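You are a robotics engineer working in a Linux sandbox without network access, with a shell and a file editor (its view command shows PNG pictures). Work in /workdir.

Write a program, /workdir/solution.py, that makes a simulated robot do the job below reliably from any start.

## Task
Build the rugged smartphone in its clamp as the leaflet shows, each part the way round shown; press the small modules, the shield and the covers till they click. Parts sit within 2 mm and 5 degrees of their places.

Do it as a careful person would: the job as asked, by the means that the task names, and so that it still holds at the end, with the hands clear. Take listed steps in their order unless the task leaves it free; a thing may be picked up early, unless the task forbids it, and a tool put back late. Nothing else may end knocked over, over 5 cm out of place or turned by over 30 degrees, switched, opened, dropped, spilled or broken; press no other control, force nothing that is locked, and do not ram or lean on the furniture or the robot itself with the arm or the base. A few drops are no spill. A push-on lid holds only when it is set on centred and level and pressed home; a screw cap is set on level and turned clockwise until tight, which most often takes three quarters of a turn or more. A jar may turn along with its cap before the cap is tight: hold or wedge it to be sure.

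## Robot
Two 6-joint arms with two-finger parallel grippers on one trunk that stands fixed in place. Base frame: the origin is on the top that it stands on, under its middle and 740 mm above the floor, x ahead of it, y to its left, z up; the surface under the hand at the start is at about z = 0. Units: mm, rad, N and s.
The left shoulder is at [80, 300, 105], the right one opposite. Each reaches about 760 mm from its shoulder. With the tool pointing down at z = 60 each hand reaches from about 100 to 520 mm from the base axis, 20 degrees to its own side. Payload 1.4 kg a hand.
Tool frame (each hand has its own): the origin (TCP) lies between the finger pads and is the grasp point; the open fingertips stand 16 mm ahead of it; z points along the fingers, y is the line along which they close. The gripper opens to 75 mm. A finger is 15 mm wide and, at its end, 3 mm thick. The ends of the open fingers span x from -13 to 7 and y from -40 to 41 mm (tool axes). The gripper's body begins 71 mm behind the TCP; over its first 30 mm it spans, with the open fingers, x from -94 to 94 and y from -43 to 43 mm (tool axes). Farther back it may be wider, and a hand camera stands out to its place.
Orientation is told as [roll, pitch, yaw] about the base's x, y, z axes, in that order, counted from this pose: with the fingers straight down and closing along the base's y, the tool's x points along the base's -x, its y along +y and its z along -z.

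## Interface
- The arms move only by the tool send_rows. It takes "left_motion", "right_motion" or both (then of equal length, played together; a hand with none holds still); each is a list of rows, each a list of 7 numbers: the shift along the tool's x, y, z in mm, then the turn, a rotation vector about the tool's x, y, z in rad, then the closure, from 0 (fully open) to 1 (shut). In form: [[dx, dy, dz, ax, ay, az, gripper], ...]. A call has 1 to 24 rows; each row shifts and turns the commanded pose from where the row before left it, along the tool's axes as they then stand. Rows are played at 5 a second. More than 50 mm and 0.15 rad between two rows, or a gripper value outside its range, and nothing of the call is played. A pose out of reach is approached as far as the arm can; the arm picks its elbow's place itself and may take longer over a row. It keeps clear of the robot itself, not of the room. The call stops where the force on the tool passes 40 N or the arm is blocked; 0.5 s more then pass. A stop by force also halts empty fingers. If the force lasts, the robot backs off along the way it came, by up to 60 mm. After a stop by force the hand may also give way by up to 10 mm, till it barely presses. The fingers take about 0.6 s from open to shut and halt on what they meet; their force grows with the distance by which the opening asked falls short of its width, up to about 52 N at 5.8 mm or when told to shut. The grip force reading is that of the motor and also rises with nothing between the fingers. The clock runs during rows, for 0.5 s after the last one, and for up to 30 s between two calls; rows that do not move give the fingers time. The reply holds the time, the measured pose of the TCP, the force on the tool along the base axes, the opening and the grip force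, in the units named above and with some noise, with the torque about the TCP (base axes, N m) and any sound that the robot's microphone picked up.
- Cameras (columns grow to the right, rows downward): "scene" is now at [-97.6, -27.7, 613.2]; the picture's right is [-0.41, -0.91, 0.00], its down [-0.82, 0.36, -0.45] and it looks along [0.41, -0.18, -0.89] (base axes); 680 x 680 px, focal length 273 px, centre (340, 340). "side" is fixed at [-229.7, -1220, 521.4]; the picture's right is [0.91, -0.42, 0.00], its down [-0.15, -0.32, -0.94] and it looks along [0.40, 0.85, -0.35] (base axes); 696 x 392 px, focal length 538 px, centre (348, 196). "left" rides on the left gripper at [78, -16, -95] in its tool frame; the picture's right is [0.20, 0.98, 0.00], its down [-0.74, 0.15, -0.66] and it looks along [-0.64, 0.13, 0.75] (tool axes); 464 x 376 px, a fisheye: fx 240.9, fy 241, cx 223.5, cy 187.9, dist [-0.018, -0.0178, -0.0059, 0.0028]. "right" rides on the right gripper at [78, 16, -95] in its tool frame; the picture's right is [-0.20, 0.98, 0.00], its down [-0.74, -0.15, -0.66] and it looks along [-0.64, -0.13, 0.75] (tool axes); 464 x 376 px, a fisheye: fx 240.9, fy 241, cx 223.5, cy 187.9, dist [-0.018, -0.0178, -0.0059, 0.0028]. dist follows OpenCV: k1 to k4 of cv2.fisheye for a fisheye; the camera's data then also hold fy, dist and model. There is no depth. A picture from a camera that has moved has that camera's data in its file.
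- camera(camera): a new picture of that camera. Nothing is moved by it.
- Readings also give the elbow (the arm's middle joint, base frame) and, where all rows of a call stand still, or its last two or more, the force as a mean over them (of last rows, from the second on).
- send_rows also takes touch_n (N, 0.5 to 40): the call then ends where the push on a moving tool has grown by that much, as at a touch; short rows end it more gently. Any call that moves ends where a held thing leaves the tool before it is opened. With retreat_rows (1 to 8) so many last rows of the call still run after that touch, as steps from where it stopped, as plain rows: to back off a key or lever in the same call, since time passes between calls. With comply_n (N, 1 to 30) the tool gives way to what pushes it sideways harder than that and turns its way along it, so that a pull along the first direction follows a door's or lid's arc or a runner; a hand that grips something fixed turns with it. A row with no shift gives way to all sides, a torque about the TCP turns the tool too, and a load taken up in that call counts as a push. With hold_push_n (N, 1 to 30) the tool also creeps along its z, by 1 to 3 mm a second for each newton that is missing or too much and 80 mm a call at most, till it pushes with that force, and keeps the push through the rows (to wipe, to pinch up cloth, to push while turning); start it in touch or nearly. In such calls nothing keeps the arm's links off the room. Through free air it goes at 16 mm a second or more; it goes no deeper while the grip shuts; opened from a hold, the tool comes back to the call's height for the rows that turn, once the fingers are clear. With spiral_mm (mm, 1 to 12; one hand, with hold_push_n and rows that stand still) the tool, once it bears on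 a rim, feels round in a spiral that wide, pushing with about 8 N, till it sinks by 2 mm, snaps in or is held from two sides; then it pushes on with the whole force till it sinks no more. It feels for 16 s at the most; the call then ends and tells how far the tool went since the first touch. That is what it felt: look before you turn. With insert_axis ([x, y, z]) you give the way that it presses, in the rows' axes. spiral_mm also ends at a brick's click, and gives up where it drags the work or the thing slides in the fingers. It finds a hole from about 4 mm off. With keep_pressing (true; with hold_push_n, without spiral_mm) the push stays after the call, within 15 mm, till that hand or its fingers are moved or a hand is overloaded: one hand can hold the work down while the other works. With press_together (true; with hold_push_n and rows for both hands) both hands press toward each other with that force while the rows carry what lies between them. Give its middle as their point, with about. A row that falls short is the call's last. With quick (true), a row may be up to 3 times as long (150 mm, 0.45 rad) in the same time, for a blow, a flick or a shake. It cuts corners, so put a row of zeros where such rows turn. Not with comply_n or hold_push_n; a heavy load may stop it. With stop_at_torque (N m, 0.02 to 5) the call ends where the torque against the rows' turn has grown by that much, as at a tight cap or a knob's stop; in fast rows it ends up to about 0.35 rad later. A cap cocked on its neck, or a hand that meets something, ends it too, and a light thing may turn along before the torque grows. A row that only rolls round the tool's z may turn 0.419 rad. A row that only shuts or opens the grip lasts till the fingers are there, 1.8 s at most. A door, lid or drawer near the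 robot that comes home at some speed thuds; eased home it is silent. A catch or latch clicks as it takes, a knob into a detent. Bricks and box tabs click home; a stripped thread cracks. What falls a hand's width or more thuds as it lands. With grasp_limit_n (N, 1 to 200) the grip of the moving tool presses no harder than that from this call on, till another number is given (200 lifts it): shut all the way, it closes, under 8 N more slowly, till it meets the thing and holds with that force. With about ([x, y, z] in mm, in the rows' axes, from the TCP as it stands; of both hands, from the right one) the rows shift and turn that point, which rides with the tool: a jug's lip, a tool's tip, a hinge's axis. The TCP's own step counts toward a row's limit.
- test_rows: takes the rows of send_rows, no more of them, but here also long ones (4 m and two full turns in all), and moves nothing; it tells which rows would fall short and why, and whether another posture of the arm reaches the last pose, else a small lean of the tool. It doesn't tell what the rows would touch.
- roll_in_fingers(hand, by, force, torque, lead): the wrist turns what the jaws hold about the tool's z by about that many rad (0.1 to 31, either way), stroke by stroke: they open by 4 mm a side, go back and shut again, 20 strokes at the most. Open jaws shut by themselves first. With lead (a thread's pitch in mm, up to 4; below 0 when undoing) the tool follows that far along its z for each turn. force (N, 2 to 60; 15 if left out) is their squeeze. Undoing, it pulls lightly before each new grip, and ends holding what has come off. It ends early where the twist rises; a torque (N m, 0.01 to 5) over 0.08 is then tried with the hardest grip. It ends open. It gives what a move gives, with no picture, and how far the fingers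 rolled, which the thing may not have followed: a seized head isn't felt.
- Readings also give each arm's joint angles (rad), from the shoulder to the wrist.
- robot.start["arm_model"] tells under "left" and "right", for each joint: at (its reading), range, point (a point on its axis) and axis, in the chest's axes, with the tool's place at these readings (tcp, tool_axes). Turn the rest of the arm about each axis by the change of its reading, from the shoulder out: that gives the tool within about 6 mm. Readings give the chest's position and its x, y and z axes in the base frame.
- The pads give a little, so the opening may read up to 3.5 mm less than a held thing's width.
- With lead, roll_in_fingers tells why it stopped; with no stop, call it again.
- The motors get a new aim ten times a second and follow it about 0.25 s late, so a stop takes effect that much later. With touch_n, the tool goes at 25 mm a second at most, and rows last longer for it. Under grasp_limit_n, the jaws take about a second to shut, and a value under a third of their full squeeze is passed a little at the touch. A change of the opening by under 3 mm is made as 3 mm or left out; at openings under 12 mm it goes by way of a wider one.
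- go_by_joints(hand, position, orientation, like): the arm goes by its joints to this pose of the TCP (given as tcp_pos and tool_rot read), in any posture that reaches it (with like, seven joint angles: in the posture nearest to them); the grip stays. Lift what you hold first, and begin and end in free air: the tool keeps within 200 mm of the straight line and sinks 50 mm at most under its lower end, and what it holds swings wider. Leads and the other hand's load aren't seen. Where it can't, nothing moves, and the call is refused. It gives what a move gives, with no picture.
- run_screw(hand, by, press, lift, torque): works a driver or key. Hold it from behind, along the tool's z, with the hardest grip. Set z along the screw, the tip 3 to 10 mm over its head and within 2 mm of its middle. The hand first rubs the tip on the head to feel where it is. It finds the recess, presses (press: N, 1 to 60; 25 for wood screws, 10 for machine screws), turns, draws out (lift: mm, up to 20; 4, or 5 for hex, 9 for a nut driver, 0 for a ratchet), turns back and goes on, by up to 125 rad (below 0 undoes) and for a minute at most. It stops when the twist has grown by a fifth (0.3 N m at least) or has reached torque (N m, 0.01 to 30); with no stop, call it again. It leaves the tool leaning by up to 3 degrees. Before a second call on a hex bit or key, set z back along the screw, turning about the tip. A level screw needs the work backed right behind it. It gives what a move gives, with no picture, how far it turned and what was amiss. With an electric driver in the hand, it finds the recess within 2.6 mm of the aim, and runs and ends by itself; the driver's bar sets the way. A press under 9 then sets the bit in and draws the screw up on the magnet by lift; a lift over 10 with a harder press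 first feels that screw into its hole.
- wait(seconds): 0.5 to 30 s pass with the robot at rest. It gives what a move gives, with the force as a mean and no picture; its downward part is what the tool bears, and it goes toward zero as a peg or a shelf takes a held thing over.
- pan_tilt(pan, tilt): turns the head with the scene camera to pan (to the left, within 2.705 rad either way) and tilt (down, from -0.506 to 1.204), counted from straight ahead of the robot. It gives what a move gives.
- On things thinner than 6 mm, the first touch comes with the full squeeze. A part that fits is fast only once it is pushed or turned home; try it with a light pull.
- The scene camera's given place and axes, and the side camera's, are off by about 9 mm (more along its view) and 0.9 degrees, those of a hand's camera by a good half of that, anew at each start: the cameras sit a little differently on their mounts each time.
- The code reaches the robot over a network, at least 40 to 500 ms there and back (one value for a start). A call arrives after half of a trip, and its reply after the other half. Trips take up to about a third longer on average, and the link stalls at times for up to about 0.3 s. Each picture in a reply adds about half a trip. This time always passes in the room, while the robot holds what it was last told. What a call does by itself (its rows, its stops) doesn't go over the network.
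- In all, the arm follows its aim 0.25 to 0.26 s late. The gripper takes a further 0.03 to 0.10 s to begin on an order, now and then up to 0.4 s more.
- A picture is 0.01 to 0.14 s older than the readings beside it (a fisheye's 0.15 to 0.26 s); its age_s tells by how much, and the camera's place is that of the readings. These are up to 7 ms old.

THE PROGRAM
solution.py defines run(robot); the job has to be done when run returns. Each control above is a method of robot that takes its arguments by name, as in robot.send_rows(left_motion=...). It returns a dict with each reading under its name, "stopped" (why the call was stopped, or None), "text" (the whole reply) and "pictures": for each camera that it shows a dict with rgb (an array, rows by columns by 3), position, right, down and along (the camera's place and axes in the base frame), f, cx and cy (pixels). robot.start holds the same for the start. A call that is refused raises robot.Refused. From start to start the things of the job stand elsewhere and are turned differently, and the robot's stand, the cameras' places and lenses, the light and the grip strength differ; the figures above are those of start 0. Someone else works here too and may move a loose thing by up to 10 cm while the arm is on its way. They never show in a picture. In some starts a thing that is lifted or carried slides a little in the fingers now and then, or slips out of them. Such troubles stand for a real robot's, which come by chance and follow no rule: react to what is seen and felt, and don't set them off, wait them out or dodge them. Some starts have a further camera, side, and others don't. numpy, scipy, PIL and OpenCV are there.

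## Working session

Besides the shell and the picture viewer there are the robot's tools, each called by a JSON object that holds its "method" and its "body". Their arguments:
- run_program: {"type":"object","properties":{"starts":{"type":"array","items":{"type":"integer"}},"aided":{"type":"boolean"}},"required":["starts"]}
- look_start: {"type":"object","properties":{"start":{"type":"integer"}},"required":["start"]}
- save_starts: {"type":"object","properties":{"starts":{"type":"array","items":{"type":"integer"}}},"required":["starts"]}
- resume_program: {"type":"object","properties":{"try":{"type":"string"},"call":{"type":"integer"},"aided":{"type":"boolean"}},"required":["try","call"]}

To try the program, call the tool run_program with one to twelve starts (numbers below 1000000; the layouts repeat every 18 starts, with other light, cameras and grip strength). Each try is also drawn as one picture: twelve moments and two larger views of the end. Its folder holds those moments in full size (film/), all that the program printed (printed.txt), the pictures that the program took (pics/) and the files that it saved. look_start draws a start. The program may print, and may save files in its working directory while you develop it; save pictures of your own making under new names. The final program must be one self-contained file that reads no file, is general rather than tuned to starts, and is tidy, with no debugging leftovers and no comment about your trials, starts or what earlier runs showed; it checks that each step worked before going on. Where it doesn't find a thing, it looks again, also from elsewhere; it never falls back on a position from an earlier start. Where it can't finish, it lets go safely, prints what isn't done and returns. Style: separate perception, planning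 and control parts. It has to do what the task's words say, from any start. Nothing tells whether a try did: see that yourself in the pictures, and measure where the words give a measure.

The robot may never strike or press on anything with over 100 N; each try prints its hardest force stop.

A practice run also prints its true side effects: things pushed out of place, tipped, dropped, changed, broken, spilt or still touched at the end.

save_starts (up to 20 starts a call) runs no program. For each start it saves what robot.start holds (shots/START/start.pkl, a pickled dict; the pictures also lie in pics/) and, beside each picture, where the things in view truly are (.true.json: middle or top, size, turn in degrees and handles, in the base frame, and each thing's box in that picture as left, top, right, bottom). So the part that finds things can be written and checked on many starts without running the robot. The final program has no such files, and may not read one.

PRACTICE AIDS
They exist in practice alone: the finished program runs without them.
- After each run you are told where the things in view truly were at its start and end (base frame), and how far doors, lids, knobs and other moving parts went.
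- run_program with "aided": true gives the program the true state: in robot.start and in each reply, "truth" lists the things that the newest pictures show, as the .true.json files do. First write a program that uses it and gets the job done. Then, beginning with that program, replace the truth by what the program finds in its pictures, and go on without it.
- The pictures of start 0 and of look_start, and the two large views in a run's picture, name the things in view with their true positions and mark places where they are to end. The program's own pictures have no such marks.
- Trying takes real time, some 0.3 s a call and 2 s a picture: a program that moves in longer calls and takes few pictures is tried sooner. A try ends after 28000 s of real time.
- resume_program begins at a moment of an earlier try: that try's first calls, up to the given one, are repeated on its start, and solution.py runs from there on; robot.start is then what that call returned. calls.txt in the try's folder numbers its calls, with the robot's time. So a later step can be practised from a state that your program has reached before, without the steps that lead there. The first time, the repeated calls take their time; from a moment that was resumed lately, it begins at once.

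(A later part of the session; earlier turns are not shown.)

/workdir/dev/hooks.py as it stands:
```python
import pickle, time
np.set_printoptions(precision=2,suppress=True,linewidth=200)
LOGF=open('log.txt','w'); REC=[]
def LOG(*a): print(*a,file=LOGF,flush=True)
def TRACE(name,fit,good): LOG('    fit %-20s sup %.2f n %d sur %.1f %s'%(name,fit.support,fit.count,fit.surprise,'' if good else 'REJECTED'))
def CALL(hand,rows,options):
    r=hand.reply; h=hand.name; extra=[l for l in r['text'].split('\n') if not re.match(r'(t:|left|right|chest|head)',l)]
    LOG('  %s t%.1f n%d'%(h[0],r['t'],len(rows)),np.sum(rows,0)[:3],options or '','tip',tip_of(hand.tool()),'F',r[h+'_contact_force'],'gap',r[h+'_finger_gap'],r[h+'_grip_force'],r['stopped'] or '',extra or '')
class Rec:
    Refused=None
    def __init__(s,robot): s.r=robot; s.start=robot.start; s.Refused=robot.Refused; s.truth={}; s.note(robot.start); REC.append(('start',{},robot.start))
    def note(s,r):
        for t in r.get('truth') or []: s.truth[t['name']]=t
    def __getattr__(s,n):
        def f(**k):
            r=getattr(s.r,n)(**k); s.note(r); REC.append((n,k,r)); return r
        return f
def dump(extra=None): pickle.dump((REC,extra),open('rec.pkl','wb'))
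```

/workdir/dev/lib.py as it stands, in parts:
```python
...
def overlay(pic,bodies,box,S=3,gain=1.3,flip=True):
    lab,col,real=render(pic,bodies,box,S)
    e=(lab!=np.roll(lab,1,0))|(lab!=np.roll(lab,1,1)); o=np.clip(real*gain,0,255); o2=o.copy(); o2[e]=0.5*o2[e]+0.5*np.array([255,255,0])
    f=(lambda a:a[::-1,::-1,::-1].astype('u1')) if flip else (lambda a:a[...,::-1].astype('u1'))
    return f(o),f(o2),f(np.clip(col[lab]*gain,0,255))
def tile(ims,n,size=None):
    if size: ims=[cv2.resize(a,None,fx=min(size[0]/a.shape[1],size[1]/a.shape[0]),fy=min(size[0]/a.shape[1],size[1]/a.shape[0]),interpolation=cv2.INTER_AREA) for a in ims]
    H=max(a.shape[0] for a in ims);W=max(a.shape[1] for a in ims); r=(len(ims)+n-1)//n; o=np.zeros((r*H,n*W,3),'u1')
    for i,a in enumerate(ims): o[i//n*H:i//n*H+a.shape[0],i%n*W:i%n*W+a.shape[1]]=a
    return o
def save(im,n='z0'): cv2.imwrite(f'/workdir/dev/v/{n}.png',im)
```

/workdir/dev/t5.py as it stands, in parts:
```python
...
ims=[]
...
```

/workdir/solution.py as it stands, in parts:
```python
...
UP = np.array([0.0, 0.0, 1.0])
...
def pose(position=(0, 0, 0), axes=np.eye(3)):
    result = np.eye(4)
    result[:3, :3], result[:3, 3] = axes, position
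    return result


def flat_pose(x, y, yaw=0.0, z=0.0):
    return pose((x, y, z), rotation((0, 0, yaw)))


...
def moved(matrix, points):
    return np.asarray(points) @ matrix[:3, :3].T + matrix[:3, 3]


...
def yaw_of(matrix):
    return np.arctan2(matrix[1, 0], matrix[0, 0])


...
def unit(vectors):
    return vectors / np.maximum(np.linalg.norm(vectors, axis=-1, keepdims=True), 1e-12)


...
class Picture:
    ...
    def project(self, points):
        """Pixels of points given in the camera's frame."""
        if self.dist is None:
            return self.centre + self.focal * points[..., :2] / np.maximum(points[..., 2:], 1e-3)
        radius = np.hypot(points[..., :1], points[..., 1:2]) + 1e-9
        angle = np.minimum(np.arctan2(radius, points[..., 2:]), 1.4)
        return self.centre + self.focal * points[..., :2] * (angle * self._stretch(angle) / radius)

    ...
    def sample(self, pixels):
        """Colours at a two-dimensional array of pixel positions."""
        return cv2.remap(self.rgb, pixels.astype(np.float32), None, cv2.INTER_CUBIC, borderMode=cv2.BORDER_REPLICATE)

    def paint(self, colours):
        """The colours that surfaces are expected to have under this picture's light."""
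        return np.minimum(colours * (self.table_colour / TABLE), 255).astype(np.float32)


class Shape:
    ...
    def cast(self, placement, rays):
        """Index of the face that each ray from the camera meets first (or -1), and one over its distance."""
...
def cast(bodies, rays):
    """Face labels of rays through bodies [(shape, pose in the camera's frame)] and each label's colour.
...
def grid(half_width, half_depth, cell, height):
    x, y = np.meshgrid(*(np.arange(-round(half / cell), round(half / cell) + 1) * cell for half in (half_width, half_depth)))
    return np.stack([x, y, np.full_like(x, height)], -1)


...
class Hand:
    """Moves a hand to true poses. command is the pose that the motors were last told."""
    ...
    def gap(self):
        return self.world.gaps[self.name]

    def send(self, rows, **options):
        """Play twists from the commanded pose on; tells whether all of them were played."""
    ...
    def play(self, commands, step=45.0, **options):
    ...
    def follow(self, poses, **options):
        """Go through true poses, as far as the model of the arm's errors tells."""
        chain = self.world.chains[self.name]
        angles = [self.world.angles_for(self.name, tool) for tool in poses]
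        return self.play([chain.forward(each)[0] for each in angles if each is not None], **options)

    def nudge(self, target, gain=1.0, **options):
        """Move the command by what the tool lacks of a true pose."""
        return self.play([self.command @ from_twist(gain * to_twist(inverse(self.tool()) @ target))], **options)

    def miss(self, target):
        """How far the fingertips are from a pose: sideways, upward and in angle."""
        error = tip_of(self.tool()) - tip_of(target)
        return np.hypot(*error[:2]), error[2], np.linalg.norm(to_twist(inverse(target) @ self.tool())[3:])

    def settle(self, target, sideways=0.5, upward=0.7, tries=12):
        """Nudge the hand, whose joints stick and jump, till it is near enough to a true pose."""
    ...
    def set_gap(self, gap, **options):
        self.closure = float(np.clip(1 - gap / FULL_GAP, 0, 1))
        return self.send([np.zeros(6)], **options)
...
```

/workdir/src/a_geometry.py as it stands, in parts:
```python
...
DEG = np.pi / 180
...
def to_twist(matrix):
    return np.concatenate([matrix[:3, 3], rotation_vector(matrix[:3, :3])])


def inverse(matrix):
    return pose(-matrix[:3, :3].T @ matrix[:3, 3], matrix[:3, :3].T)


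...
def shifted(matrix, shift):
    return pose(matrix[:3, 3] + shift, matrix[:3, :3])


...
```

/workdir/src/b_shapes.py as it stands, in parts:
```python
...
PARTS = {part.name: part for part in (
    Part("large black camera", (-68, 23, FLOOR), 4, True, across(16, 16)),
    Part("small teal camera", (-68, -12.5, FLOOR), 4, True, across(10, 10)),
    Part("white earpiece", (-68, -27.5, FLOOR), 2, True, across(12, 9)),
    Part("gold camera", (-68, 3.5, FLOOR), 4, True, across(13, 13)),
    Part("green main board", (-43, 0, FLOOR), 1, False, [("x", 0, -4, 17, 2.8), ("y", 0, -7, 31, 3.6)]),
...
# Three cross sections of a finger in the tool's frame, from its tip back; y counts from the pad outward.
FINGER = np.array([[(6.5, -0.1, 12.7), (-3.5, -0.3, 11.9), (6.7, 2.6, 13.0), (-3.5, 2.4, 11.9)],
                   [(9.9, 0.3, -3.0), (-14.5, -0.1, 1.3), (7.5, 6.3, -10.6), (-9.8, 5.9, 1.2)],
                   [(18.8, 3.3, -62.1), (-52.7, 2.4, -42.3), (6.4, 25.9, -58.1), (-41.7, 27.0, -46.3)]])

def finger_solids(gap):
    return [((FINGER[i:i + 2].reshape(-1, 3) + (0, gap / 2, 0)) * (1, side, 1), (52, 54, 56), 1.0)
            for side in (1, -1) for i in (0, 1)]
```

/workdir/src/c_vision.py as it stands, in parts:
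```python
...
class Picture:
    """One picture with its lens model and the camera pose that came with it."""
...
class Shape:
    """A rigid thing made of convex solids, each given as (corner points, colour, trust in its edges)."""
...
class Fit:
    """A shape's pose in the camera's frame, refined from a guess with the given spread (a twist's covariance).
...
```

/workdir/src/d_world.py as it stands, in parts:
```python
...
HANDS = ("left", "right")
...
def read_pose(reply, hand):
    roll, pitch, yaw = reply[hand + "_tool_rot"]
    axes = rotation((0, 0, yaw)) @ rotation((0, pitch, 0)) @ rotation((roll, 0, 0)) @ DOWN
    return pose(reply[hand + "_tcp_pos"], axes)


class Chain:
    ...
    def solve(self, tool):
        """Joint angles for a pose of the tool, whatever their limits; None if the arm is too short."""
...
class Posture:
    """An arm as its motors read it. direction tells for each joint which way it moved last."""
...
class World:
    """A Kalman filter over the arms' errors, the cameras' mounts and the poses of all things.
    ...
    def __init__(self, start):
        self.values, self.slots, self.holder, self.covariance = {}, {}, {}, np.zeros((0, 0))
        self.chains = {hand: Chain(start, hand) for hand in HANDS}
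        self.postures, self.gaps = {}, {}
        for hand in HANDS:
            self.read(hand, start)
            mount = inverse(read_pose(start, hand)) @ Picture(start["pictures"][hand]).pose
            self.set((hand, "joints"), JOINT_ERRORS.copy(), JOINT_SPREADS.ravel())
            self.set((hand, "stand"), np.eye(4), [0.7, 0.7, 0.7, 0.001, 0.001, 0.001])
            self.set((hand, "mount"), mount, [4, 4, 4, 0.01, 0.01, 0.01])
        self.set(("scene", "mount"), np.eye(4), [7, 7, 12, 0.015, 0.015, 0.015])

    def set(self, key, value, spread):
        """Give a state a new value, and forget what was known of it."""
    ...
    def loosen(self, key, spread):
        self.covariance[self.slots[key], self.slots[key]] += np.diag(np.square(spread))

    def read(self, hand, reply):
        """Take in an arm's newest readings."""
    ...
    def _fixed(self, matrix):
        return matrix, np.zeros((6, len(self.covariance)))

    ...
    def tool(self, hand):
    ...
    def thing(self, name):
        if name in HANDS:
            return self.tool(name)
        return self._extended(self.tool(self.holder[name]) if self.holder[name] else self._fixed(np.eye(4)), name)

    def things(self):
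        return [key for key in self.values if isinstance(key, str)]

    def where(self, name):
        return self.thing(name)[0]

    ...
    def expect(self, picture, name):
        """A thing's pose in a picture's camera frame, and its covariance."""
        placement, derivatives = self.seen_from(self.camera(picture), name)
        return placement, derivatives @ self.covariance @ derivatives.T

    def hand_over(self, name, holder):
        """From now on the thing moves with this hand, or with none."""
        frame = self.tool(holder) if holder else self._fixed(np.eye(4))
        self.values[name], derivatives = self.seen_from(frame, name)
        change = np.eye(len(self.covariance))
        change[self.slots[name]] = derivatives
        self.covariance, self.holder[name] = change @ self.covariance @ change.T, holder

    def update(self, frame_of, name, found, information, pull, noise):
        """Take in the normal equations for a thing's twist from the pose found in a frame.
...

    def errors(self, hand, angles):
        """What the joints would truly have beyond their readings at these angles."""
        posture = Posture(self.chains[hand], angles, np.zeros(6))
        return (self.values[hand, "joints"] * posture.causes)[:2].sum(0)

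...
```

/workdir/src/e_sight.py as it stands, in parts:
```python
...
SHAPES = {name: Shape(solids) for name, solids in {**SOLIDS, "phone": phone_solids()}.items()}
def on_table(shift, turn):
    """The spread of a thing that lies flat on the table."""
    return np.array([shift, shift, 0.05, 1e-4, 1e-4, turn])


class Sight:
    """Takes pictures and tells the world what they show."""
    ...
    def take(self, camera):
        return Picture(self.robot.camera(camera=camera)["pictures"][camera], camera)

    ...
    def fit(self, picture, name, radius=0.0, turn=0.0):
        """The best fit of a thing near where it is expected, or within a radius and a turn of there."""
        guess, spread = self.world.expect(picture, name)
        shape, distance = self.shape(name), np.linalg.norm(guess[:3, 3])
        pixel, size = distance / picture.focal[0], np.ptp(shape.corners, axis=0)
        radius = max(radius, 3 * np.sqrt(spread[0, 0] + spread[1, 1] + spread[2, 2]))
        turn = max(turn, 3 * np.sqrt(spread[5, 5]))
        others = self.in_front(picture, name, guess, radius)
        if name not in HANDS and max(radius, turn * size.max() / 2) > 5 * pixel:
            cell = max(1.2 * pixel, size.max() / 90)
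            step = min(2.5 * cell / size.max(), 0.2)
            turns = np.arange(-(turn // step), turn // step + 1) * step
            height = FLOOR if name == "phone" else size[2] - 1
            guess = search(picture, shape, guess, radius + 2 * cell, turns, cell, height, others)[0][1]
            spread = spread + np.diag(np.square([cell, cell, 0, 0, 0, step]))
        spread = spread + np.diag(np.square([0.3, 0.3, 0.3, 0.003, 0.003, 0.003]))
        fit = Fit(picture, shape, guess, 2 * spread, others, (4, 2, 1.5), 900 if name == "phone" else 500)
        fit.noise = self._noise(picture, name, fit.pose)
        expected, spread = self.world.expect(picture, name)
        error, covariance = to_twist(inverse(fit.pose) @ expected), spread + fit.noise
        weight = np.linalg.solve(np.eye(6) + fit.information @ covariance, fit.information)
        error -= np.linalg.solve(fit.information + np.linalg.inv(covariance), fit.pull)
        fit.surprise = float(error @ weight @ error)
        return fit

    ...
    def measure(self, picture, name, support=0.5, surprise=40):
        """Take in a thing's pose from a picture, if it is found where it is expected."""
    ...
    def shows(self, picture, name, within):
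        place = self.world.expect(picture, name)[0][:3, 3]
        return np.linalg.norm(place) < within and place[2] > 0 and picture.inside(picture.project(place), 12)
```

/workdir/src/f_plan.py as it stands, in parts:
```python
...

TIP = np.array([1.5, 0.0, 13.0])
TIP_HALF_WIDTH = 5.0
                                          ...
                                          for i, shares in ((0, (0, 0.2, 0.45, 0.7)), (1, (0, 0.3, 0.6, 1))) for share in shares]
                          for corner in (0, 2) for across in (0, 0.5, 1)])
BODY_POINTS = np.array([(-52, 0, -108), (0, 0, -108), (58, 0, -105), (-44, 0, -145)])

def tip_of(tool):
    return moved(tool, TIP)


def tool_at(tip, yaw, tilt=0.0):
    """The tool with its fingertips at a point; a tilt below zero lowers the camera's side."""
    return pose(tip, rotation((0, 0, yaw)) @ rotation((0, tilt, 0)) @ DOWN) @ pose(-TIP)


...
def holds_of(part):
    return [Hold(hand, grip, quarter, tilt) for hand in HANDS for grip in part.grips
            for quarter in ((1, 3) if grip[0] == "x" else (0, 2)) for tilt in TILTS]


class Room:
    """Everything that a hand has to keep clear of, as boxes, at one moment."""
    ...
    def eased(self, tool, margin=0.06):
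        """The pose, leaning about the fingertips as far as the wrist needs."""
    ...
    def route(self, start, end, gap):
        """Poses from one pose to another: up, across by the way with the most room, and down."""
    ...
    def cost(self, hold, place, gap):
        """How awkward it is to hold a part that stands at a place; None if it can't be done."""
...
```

```bash
cd /workdir && cat dev/t5.py; cat > dev/t6.py <<'E'
exec(open('/workdir/dev/lib.py').read())
sh=Shape(finger_solids(75.0),outline_only=True); out=[]; ims=[]
t=time.time()
for s in range(18):
    st=pickle.load(open(f'/workdir/shots/{s}/start.pkl','rb'))
    for h in HANDS:
        p=Picture(st['pictures'][h],h); T=inverse(p.pose)@read_pose(st,h); res=[]
        for dx,dy in itertools.product((-5,0,5),(-5,0,5)):
            f=Fit(p,sh,shifted(T,np.array([dx,dy,0])),[4,4,4,.01,.01,.01],(),(6,4,2,1.5),250); res.append((f.support,len(res),f))
        res.sort(reverse=True); f=res[0][2]; d=to_twist(inverse(T)@f.pose); out.append(d)
        print(s,h[0],d[:3],d[3:]/DEG,np.array([r[0] for r in res[:5]]))
        if s<4: ims.append(overlay(p,[(sh,f.pose)],(60,60,400,376),1)[1])
print(np.mean(out,0),np.std(out,0),time.time()-t); save(tile(ims,4))
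E
OMP_NUM_THREADS=1 python dev/t6.py
```

```text
exec(open('dev/lib.py').read());exec(open('dev/shapes.py').read());exec(open('dev/sfit.py').read())
FP,fp=pickle.load(open('dev/fing2.pkl','rb')); M=pickle.load(open('dev/mounts.pkl','rb'))
G=pose([-1.6,0,1.8],rotation([0,15*DEG,0]))
P={}
for i in range(3):
    z,w,o,t=[FP[k+str(i)] for k in 'zwot']; inn=[0,0.4,2.35][i]
    for nm,xx in (('a',w),('b',-w),('c',o),('d',-o)):
        p=moved(G,[FP['x0']+xx,0,z]); P[f'{nm}x{i}']=p[0]; P[f'{nm}z{i}']=p[2]
    P[f't{i}']=t; P[f'u{i}']=t; P[f'i{i}']=inn; P[f'j{i}']=inn
def fing(p,gap):
    S=[]
    for s in (1,-1):
        sec=lambda i:[(p[f'{n}x{i}'],s*(gap/2+p[f'{y}{i}']),p[f'{n}z{i}']) for n,y in zip('abcd','ijtu')]
        S+=[(np.array(sec(0)+sec(1),float),(52,54,56),1),(np.array(sec(1)+sec(2),float),(52,54,56),1)]
    return S
views=[];poses={};spread={}
for s in (1,6,13,17):
    pics,L=pickle.load(open(f'runs/006_start{s}/dump.pkl','rb'))
    for tag,h,r,l in pics:
        if tag=='finger': views.append((mkpic(r['pictures'][h]),(s,h),round(l[h+'_finger_gap'],1),[]))
    for h in HANDS:
        poses[s,h]=fp[s,h]@inverse(G); A=adjoint(M[s,h][0]); spread[s,h]=A@M[s,h][1]@A.T
src=open('dev/sfit.py').read().replace('T0=dict(poses);','T0={k:inverse(M[k][0]) for k in poses};'); exec(src)
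print({k:round(v,1) for k,v in P.items()})
free=[k for k in P if k not in('az2','bz2','cz2','dz2')]
P,poses=shape_fit(fing,P,free,views,poses,spread,[1.5,1,1,.7,.7,.5,.5,.5],limit=500,psig=2)
for k in M: T=M[k][0]@poses[k]; print(k,T[:3,3],rotation_vector(T[:3,:3])/DEG)
pickle.dump((P,poses),open('dev/fing3.pkl','wb'))
ims=[]
for v in views[14:21:2]+views[21:28:2]:
    ims.append(overlay(v[0],[(Shape(fing(P,v[2])),poses[v[1]])],(110,130,330,260),3,1.8)[1])
save(tile(ims,2))
0 l [-0.69 -1.82 -2.52] [-0.39 -0.18 -0.11] [0.62 0.62 0.62 0.62 0.62]
0 r [ 2.29 -4.78  2.4 ] [0.32 0.1  0.61] [0.51 0.51 0.51 0.51 0.19]
1 l [-0.7  -3.9   6.85] [-0.03  0.41  0.09] [0.59 0.59 0.59 0.59 0.33]
1 r [ 0.66  4.2  -2.23] [ 0.01 -0.33 -0.01] [0.59 0.59 0.59 0.59 0.59]
2 l [-1.34 -2.57  7.08] [-0.16  0.69  0.17] [0.6 0.6 0.6 0.6 0.6]
2 r [-1.51  4.95  7.09] [-0.05 -0.56  0.56] [0.56 0.56 0.56 0.31 0.24]
3 l [-3.82 -0.72  9.52] [-0.   -0.07 -0.18] [0.6  0.6  0.6  0.6  0.31]
3 r [-4.93  0.37  7.46] [0.46 0.48 0.29] [0.57 0.57 0.57 0.57 0.32]
4 l [-0.22  0.51 -0.22] [-0.25  0.02 -0.1 ] [0.59 0.58 0.58 0.58 0.58]
4 r [-4.14  2.55 -0.14] [ 0.21 -0.15  0.6 ] [0.59 0.59 0.59 0.59 0.59]
5 l [-3.37 -5.12  7.39] [-0.05  0.19  0.38] [0.57 0.57 0.57 0.57 0.29]
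5 r [-1.38 -5.84  5.91] [0.62 0.15 0.55] [0.57 0.57 0.57 0.29 0.23]
6 l [-5.05  3.14  3.19] [-0.31  0.24  0.17] [0.62 0.62 0.62 0.62 0.62]
6 r [-0.26 -2.55  1.27] [ 0.07  0.56 -0.1 ] [0.51 0.51 0.51 0.51 0.51]
7 l [ 5.4   0.44 -2.45] [-0.21 -0.05  0.09] [0.61 0.61 0.61 0.61 0.61]
7 r [ 0.22  3.28 -7.29] [ 0.1  -0.05  0.04] [0.51 0.51 0.51 0.51 0.51]
8 l [-6.74  7.77  0.02] [0.46 0.66 0.03] [0.6  0.59 0.49 0.23 0.22]
8 r [ 3.06  2.83 -0.83] [0.19 0.23 0.53] [0.54 0.54 0.54 0.54 0.54]
9 l [-4.95  2.05 11.89] [-0.09  0.26 -0.14] [0.6  0.34 0.31 0.3  0.29]
9 r [-8.4  -2.11  4.36] [-0.18 -0.11  0.27] [0.58 0.58 0.58 0.58 0.39]
10 l [-7.81  4.7   4.83] [-0.62 -0.16 -0.02] [0.61 0.61 0.61 0.35 0.34]
10 r [ 5.96 -1.84  2.06] [-0.  -0.1  0.2] [0.47 0.47 0.47 0.47 0.26]
11 l [2.44 0.13 3.5 ] [-0.27  0.35 -0.13] [0.56 0.56 0.56 0.56 0.55]
11 r [ 0.82  0.13 -1.07] [ 0.43 -0.11  0.76] [0.57 0.57 0.57 0.57 0.57]
12 l [ 7.17  1.11 -8.66] [-0.27  0.17 -0.52] [0.55 0.54 0.27 0.27 0.26]
12 r [ 0.   -2.22 -6.51] [ 0.78  0.09 -0.24] [0.54 0.54 0.54 0.54 0.44]
13 l [ 5.57 -6.7  -4.65] [ 0.23 -0.04  0.15] [0.61 0.61 0.61 0.61 0.24]
13 r [ 7.41  3.55 -1.5 ] [ 0.13 -0.19  0.05] [0.52 0.52 0.52 0.52 0.52]
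14 l [ 3.46  0.16 -4.85] [-0.45 -0.72  0.17] [0.62 0.62 0.62 0.62 0.61]
14 r [-6.48 -7.52  6.75] [0.21 0.53 0.05] [0.53 0.53 0.33 0.28 0.27]
15 l [ 7.4  -2.67 -7.68] [ 0.03 -0.04 -0.1 ] [0.56 0.56 0.56 0.56 0.29]
15 r [ 6.61 -0.44 -8.75] [ 0.45 -0.14  0.34] [0.45 0.45 0.45 0.44 0.44]
16 l [-2.82 -3.34  4.24] [-0.02  0.32  0.02] [0.59 0.59 0.59 0.59 0.59]
16 r [-0.51  1.59  9.08] [0.65 0.01 0.51] [0.59 0.59 0.29 0.29 0.28]
17 l [-0.87 -5.9  -2.22] [ 0.06 -0.31 -0.64] [0.58 0.58 0.58 0.32 0.17]
17 r [ 6.8  -0.33 -2.59] [0.44 0.3  0.06] [0.61 0.61 0.6  0.6  0.6 ]
[-0.02 -0.47  1.13  0.    0.    0.  ] [4.51 3.56 5.49 0.01 0.01 0.01] 4.272070646286011
```

```bash
cd /workdir && python - <<'E'
import re
def sub(f,a,b):
    s=open(f).read(); assert a in s,(f,a); open(f,'w').write(s.replace(a,b))
sub('src/b_shapes.py','''FINGER = np.array([[(6.5, -0.1, 12.7), (-3.5, -0.3, 11.9), (6.7, 2.6, 13.0), (-3.5, 2.4, 11.9)],
                   [(9.9, 0.3, -3.0), (-14.5, -0.1, 1.3), (7.5, 6.3, -10.6), (-9.8, 5.9, 1.2)],
                   [(18.8, 3.3, -62.1), (-52.7, 2.4, -42.3), (6.4, 25.9, -58.1), (-41.7, 27.0, -46.3)]])''',
'''FINGER = np.array([[(6.5, -0.1, 13.5), (-3.5, -0.3, 12.7), (6.7, 2.6, 13.8), (-3.5, 2.4, 12.7)],
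                   [(9.9, 0.3, -2.2), (-14.5, -0.1, 2.1), (7.5, 6.3, -9.8), (-9.8, 5.9, 2.0)],
                   [(18.8, 3.3, -61.3), (-52.7, 2.4, -41.5), (6.4, 25.9, -57.3), (-41.7, 27.0, -45.5)]])''')
sub('src/f_plan.py','TIP = np.array([1.5, 0.0, 13.0])','TIP = np.array([1.5, 0.0, 16.0])')
sub('src/f_plan.py','''                          for corner in (0, 2) for across in (0, 0.5, 1)])''','''                          for corner in (0, 2) for across in (0, 0.5, 1)]
                         + [(x, y, TIP[2]) for x in (-3.5, 1.5, 6.5) for y in (0, 2.6)])''')
sub('src/d_world.py','mount, [4, 4, 4, 0.01, 0.01, 0.01])','mount, [3.5, 3.5, 7, 0.01, 0.01, 0.01])')
sub('src/d_world.py','''    def errors(self, hand, angles):''','''    def touch(self, name, point, height, spread):
        """Take in the height of a point of a hand or a thing."""
        place = self.where(name)
        up = place[2, :3]
        row = np.r_[up, np.cross(point, up)] / spread
        self.update(lambda: self._fixed(np.eye(4)), name, place, np.outer(row, row),
                    row * (height - moved(place, point)[2]) / spread, np.zeros((6, 6)))

    def errors(self, hand, angles):''')
sub('src/e_sight.py','''        fit = Fit(picture, shape, guess, 2 * spread, others, (4, 2, 1.5), 900 if name == "phone" else 500)
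''','''        if name in HANDS and radius > 8:
            tries = [Fit(picture, shape, shifted(guess, (x, y, 0)), 2 * spread, others, (6, 4, 2, 1.5), 250)
                     for x in (-5, 0, 5) for y in (-5, 0, 5)]
            guess = max(tries, key=lambda each: each.support).pose
        fit = Fit(picture, shape, guess, 2 * spread, others, (4, 2, 1.5), 900 if name == "phone" else 500)
''')
E
cat > dev/e7.py <<'E'
def truth_pose(t): return flat_pose(*t['centre'][:2],t['yaw']*DEG)
def find_phone(pic):
    g=grid(250,450,2.5,17)+(350,0,0); px=pic.project(moved(inverse(pic.pose),g)); im=pic.sample(px); best=(-1,)
    rays=unit(grid(67.5,130,2.5,-3000))
    for yaw in np.arange(-102,-77,4)*DEG:
        lab,col=cast([(SHAPES['phone'],flat_pose(0,0,yaw,-3017))],rays); t=cv2.GaussianBlur(pic.paint(col)[lab],(0,0),0.8)
        r=cv2.matchTemplate(im,t,cv2.TM_CCOEFF_NORMED); v,u=np.unravel_index(r.argmax(),r.shape)
        if r.max()>best[0]: best=(r.max(),flat_pose(*g[v+52,u+27,:2],yaw))
    return best[1]
def places(w,part): return [w.where('phone')@part.place@flat_pose(0,0,i*2*np.pi/part.turns) for i in range(part.turns)]
class Exp:
    def __init__(s,robot):
        s.robot=robot=Rec(robot); s.w=w=World(robot.start); s.sight=Sight(robot,w); s.hands={h:Hand(robot,w,h) for h in HANDS}; s.seated=set(); s.views=[]
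        L=robot.truth['leaflet']; s.leaflet=flat_pose(*L['centre'][:2],(L['yaw']+90)*DEG)@pose((-96,0,0))
        w.set('phone',find_phone(Picture(robot.start['pictures']['scene'])),on_table(12,0.04))
        for h in HANDS: s.sight.measure(Picture(robot.start['pictures'][h],h),h,0.4)
        for h in HANDS: s.park(h)
        for h in HANDS:
            c=w.where('phone')[:3,3]; foot=w.chains[h].points[0]; az=np.arctan2(*(c-foot)[1::-1])
            for dy,back,z,tilt in ((0,70,100,0),(0.9,20,70,0),(-0.9,20,70,0),(0,0,55,-0.3)):
                yaw=az+dy; tip=c-back*np.array([np.cos(yaw),np.sin(yaw),0])*-0.3; tip[2]=z; v=(tip-foot)*(1,1,0); tip-=unit(v)*max(np.linalg.norm(v)-480,0)
                s.go(h,tool_at(tip,yaw,tilt)); s.look(h)
            s.park(h)
        s.sync(); s.out=None
        LOG('phone',w.where('phone')[:3,3],yaw_of(w.where('phone'))/DEG)
    def sync(s):
        for n,t in s.robot.truth.items():
            if n in PARTS and n not in s.w.values: s.w.set(n,truth_pose(t),on_table(4,0.04))
    def room(s,h,without=()): return Room(s.w,s.leaflet,s.seated,h,without)
    def go(s,h,T,gap=None):
        H=s.hands[h]; room=s.room(h); r=room.route(H.tool(),room.eased(T),H.gap())
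        if gap: H.closure=1-gap/75
        return H.follow(r)
    def park(s,h):
        sg=1 if h=='left' else -1; s.go(h,tool_at((290,sg*380,120),sg*0.3))
    def use(s,h):
        if s.out and s.out!=h: s.park(s.out)
        s.out=h
    def look(s,h,first=(),tag=''):
        p=s.sight.take(h); LOG('look',h,tag,len(REC)-1); ok=True
        if s.sight.shows(p,'phone',330): s.sight.measure(p,'phone',0.4)
        s.sight.measure(p,h,0.4)
        for n in list(first)+[n for n in s.w.things() if n in PARTS and n not in first and n not in s.seated]:
            if n in first: ok&=s.sight.measure(p,n,0.45)
            elif s.sight.shows(p,n,260): s.sight.measure(p,n)
        s.views.append((len(REC)-1,h,tag,dict(s.w.gaps),{n:s.w.expect(p,n) for n in s.w.things()+[h]},{n:s.w.where(n) for n in s.w.things()+[h]})); s.sync()
        return ok
    def direct(s,part):
        R={h:s.room(h,[part.name]) for h in HANDS}; O=s.w.where(part.name); best=None
        for k in holds_of(part):
            a=R[k.hand].cost(k,O,k.width+10)
            if a is None: continue
            for i,P in enumerate(places(s.w,part)):
                b=R[k.hand].cost(k,P,k.width+2)
                if b is not None and (best is None or a+b<best[0]): best=(a+b,k,i)
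        return best
    def pick(s,part,k):
        w=s.w; h=k.hand; H=s.hands[h]; n=part.name; s.use(h)
        at=lambda lift: shifted(w.where(n)@k.tool,UP*lift)
        s.go(h,at(35),min(k.width+11,75))
        if not s.look(h,[n],'pick35'):
            w.set(n,truth_pose(s.robot.truth[n]),on_table(4,0.04)); s.go(h,at(35)); s.look(h,[n],'pick35')
        hover=part.size[2]+4-tip_of(k.tool)[2]
        H.follow([at(hover)]); s.look(h,[n],'hover'); H.settle(at(hover),1.0,2.0)
        if tip_of(k.tool)[2]<6 and k.tilt==0:
            H.nudge(at(0)); H.settle(at(0),0.8,1.0); s.look(h,[n],'low')
            H.nudge(at(-7.5)); LOG('TOUCH',h,tip_of(H.tool())[2],H.reply[h+'_contact_force']); s.look(h,[n],'touch')
            H.play([shifted(H.command,UP*6)])
        else: H.nudge(at(0))
        LOG('settled',H.settle(at(0),0.7,0.4),H.miss(at(0)))
        H.set_gap(0,grasp_limit_n=25); before=inverse(H.tool())@w.where(n)
        w.hand_over(n,h); w.loosen(n,[0.7,0.7,0.1,0.01,0.01,0.04]); s.look(h,[n],'closed')
        H.follow([shifted(H.tool(),UP*20)]); w.loosen(n,[0.1,0.1,0.1,0.01,0.01,0.005]); s.look(h,[n],'lifted')
        LOG('INHAND',to_twist(inverse(before)@w.values[n]),'tip in part',tip_of(inverse(w.values[n])),'gap',H.gap(),k.width)
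    def insert(s,part,k,i,off=(0,0,0)):
        w=s.w; h=k.hand; H=s.hands[h]; n=part.name
        at=lambda lift: shifted(places(w,part)[i],UP*lift+off)@inverse(w.values[n])
        def err(): 
            e=to_twist(inverse(places(w,part)[i])@w.where(n)); return np.r_[e[:3],e[3:]/DEG]
        s.go(h,at(20)); w.loosen(n,[0.1,0.1,0.1,0.005,0.005,0.005]); s.look(h,[n],'above20')
        H.nudge(at(11)); H.settle(at(11),0.8,1.5); s.look(h,[n],'above11')
        H.nudge(at(4.5)); H.settle(at(4),0.35,0.8); s.look(h,[n],'above4'); H.settle(at(3.5),0.3,0.8); LOG('ERR',err())
        for j in range(12):
            d=(at(0)-H.tool())[:3,3]*(0.6,0.6,0)-UP*1.2
            H.play([shifted(H.command,d)]); LOG('ERR',err())
        s.look(h,[n],'down'); LOG('ERR',err())
        if part.clicks:
            for f in (12,20,28):
                H.send([np.zeros(6)]*8,hold_push_n=f); LOG(H.reply['text'].split('\n')[-3:]); H.command=w.postures[h].tool; LOG('ERR',err())
                if 'click' in H.reply['text']: break
        else: H.play([w.postures[h].tool])
        s.look(h,[n],'pressed'); LOG('ERR',err())
        w.hand_over(n,None); s.seated.add(n); H.set_gap(k.width+3.5)
        H.follow([shifted(H.tool(),UP*18)]); w.loosen(n,[0.5,0.5,0.5,0.02,0.02,0.02]); s.look(h,[n],'released'); LOG('FINAL',n,err(),s.robot.truth[n])
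def run(robot):
  try:
    e=Exp(robot); w=e.w
    for name,part in PARTS.items():
        if name not in w.values: LOG('UNKNOWN',name); continue
        if e.out: e.park(e.out); e.out=None
        b=e.direct(part)
        if not b: LOG('NOHOLD',name); continue
        _,k,i=b; LOG('PART',name,k.hand,k.grip,k.quarter,k.tilt,i)
        e.pick(part,k); e.insert(part,k,i)
    e.park(e.out)
  finally: dump(e.views)
E
cat src/[a-g]_*.py dev/hooks.py dev/e7.py > solution.py
cat > dev/t7.py <<'E'
exec(open('/workdir/dev/lib.py').read()); import json
def places(w,part): return [w.where('phone')@part.place@flat_pose(0,0,i*2*np.pi/part.turns) for i in range(part.turns)]
os.chdir('/tmp/fk'); exec(open('/workdir/dev/hooks.py').read()); exec(open('/workdir/dev/e7.py').read())
for s in range(18):
    st=pickle.load(open(f'/workdir/shots/{s}/start.pkl','rb')); T={}
    for f in glob.glob(f'/workdir/shots/{s}/pics/*.true.json'):
        for t in json.load(open(f))['things']: T[t['name']]=t
    e=Exp.__new__(Exp); e.w=w=World(st); e.seated=set(); L=T['leaflet']; e.leaflet=flat_pose(*L['centre'][:2],(L['yaw']+90)*DEG)@pose((-96,0,0))
    w.set('phone',find_phone(Picture(st['pictures']['scene'])),on_table(12,0.04))
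    for h,sg in zip(HANDS,(1,-1)): w.postures[h]=Posture(w.chains[h],w.chains[h].solve(tool_at((290,sg*380,120),sg*0.3)),np.zeros(6))
    for n,t in T.items():
        if n in PARTS: w.set(n,truth_pose(t),on_table(1,.01))
    o=''
    for n,p in PARTS.items():
        if n not in T: o+=' ?    '; continue
        b=e.direct(p); o+=' %s%5.2f'%(b[1].hand[0],b[1].tilt) if b else ' -    '
        w.set(n,places(w,p)[0],on_table(1,.01)); e.seated.add(n)
    print('%2d'%s,w.where('phone')[:2,3].round(),o)
E
OMP_NUM_THREADS=1 python dev/t7.py
```

```text
 0 [260. -78.]  l 0.00 ?     l 0.00 l 0.00 l 0.00 l 0.00 ?     r 0.00 r 0.00 r 0.00 r 0.00 l 0.00 r 0.00 r 0.00 r 0.00
 1 [282.   5.]  l 0.00 l 0.00 -     l 0.00 l 0.00 l 0.00 l 0.00 r 0.00 l 0.00 l 0.00 r 0.00 l 0.00 r 0.00 r 0.00 r 0.00
 2 [382.  45.]  l 0.00 l 0.00 l 0.00 -     l 0.00 l 0.00 l 0.00 -     -     l 0.00 r 0.00 l 0.00 l 0.00 r 0.00 r-0.12
 3 [350.  65.]  l 0.00 l 0.00 r 0.15 l 0.00 l 0.00 l 0.00 l 0.00 l 0.00 r 0.00 r 0.00 l 0.00 l 0.00 r 0.45 r 0.00 r-0.12
 4 [368. -45.]  l 0.00 l 0.00 l 0.00 l 0.15 l 0.00 l 0.00 l-0.24 r 0.00 r 0.00 r 0.00 r 0.00 -     r 0.00 r 0.00 r 0.00
 5 [325.  95.]  l 0.00 l 0.00 l 0.00 l 0.00 l 0.00 l 0.00 l 0.00 l-0.48 r 0.00 l 0.00 l 0.00 l 0.00 l-0.24 l 0.00 l 0.00
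 6 [330.  12.]  l-0.12 l 0.00 l 0.00 l 0.00 l 0.00 r 0.00 l 0.00 -     l-0.36 l 0.00 r 0.00 l 0.00 r-0.12 l 0.00 r 0.00
 7 [ 332. -195.]  r 0.00 r 0.00 ?     r-0.24 r 0.00 r 0.00 r 0.45 r 0.00 r 0.00 r 0.00 r 0.00 r-0.24 r 0.00 r 0.00 r 0.00
 8 [320. -50.]  l 0.00 ?     l 0.00 r 0.00 l 0.00 l-0.48 r 0.00 r 0.00 r 0.00 r 0.00 r 0.00 l 0.00 r 0.00 r 0.00 r 0.00
 9 [ 378. -102.]  l-0.12 -     l 0.00 r 0.00 r 0.00 r 0.00 r 0.00 r 0.00 r 0.00 r 0.00 r 0.00 r 0.00 r 0.00 r 0.00 r 0.00
10 [375. 150.]  l 0.00 l 0.00 l 0.00 l 0.00 l 0.00 l 0.00 l 0.00 l 0.00 r-0.24 l 0.00 l-0.12 l 0.00 -     r-0.24 l-0.24
11 [388.  52.]  l 0.00 -     l 0.00 l 0.00 l 0.00 l 0.00 l 0.00 r 0.00 r 0.00 -     l 0.00 l 0.00 l 0.00 r 0.00 r-0.12
12 [380. -40.]  l 0.00 r 0.00 l 0.00 l 0.00 l 0.00 l 0.00 r 0.00 l-0.24 r 0.00 l-0.12 r 0.00 r 0.15 r-0.12 r 0.00 r 0.00
13 [320.  -2.]  l-0.48 l 0.00 l 0.00 l 0.00 l 0.00 l 0.00 r 0.00 r 0.00 r 0.00 r 0.00 r 0.00 l 0.00 r 0.00 r 0.00 r 0.00
14 [338.  65.]  l 0.00 ?     ?     l 0.00 l 0.00 l 0.00 l 0.00 -     l 0.00 l 0.00 l 0.00 l 0.15 r-0.36 r 0.00 r 0.00
15 [388.  52.]  l 0.00 l 0.00 l 0.00 l 0.00 l 0.00 l 0.00 r 0.00 l 0.00 r 0.00 r 0.00 l 0.00 l 0.00 r-0.36 r 0.00 r-0.12
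16 [365. -45.]  l 0.00 ?     r 0.00 l 0.00 l 0.00 l 0.00 l-0.24 r-0.48 r 0.00 r 0.00 r 0.00 r 0.00 r 0.00 r 0.00 r 0.00
17 [368.  70.]  l 0.00 l-0.36 l-0.12 l 0.00 l 0.00 l 0.00 l 0.00 l 0.00 r 0.00 r 0.00 r 0.00 l 0.00 r-0.48 r 0.00 r-0.12
```

{"method": "run_program", "body": {"starts": [15,13], "aided": true}}

```text
start 15: the program ran to its end; ended at 1080 s after 1085 calls; force stops 18, the hardest at 56 N; side effects: none; picture: runs/011_start15/film.png
truly, at the start (base frame, mm): green main board middle [233.0, 362.0, 4.0], turned -147.0 degrees; silver battery middle [423.0, 425.0, 5.0], turned 102.0 degrees; large black camera middle [241.0, -39.0, 4.0], turned 166.0 degrees; gold camera middle [400.0, 308.0, 4.0], turned -69.0 degrees; small teal camera middle [147.0, 180.0, 4.0], turned 64.0 degrees; white earpiece middle [331.0, 190.0, 4.0], turned 120.0 degrees; loudspeaker middle [234.0, -183.0, 4.0], turned -132.0 degrees; blue charging module middle [408.0, 209.0, 4.0], turned -103.0 degrees; yellow card reader middle [292.0, 178.0, 3.0], turned 55.0 degrees; silver buzzer middle [433.0, -118.0, 3.0], turned 137.0 degrees; red headphone jack middle [168.0, 137.0, 4.0], turned 147.0 degrees; black camera cover middle [338.0, -177.0, 7.0], turned 158.0 degrees; grey speaker cover middle [216.0, 75.0, 7.0], turned 74.0 degrees; orange battery door middle [474.0, -248.0, 7.0], turned 119.0 degrees; copper shield middle [193.0, 183.0, 3.0], turned -107.0 degrees; leaflet middle [611.0, 90.0, 133.0], turned -92.0 degrees
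truly, at the end (base frame, mm):

start 13: the program ran to its end; ended at 1006 s after 960 calls; force stops 4, the hardest at 44 N; side effects: rp zoom on the floor; picture: runs/011_start13/film.png
truly, at the start (base frame, mm): green main board middle [233.0, -7.0, 4.0], turned 169.0 degrees; silver battery middle [395.0, 163.0, 5.0], turned 17.0 degrees; large black camera middle [58.0, 63.0, 4.0], turned 116.0 degrees; gold camera middle [239.0, -90.0, 4.0], turned -76.0 degrees; small teal camera middle [152.0, -76.0, 4.0], turned -82.0 degrees; white earpiece middle [424.0, 77.0, 4.0], turned 46.0 degrees; loudspeaker middle [193.0, -365.0, 4.0], turned -139.0 degrees; blue charging module middle [209.0, -139.0, 4.0], turned 25.0 degrees; yellow card reader middle [236.0, -271.0, 3.0], turned -159.0 degrees; silver buzzer middle [432.0, -28.0, 3.0], turned -5.0 degrees; red headphone jack middle [78.0, -166.0, 4.0], turned 164.0 degrees; black camera cover middle [366.0, -213.0, 7.0], turned -42.0 degrees; grey speaker cover middle [323.0, -403.0, 7.0], turned 106.0 degrees; orange battery door middle [454.0, -367.0, 7.0], turned -122.0 degrees; copper shield middle [404.0, 271.0, 3.0], turned -7.0 degrees; leaflet middle [564.0, 28.0, 133.0], turned -91.0 degrees
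truly, at the end (base frame, mm): green main board middle [231.0, 97.0, 4.0], turned 170.0 degrees; silver battery middle [395.0, 163.0, 5.0], turned 17.0 degrees; large black camera middle [58.0, 63.0, 4.0], turned 116.0 degrees; small teal camera middle [155.0, -54.0, 5.0], turned 99.0 degrees; loudspeaker middle [338.0, -141.0, 7.0], turned -69.0 degrees; blue charging module middle [345.0, -7.0, 22.0], turned 174.0 degrees; yellow card reader middle [282.0, -186.0, 3.0], turned -34.0 degrees; silver buzzer middle [301.0, -30.0, 23.0], turned -96.0 degrees; red headphone jack middle [78.0, -166.0, 4.0], turned 164.0 degrees; black camera cover middle [325.0, 54.0, 28.0], turned -90.0 degrees; grey speaker cover middle [313.0, -404.0, 7.0], turned 107.0 degrees; orange battery door middle [454.0, -307.0, 7.0], turned -120.0 degrees; copper shield middle [404.0, 271.0, 3.0], turned -7.0 degrees; leaflet middle [577.0, 25.0, 133.0], turned -91.0 degrees
```

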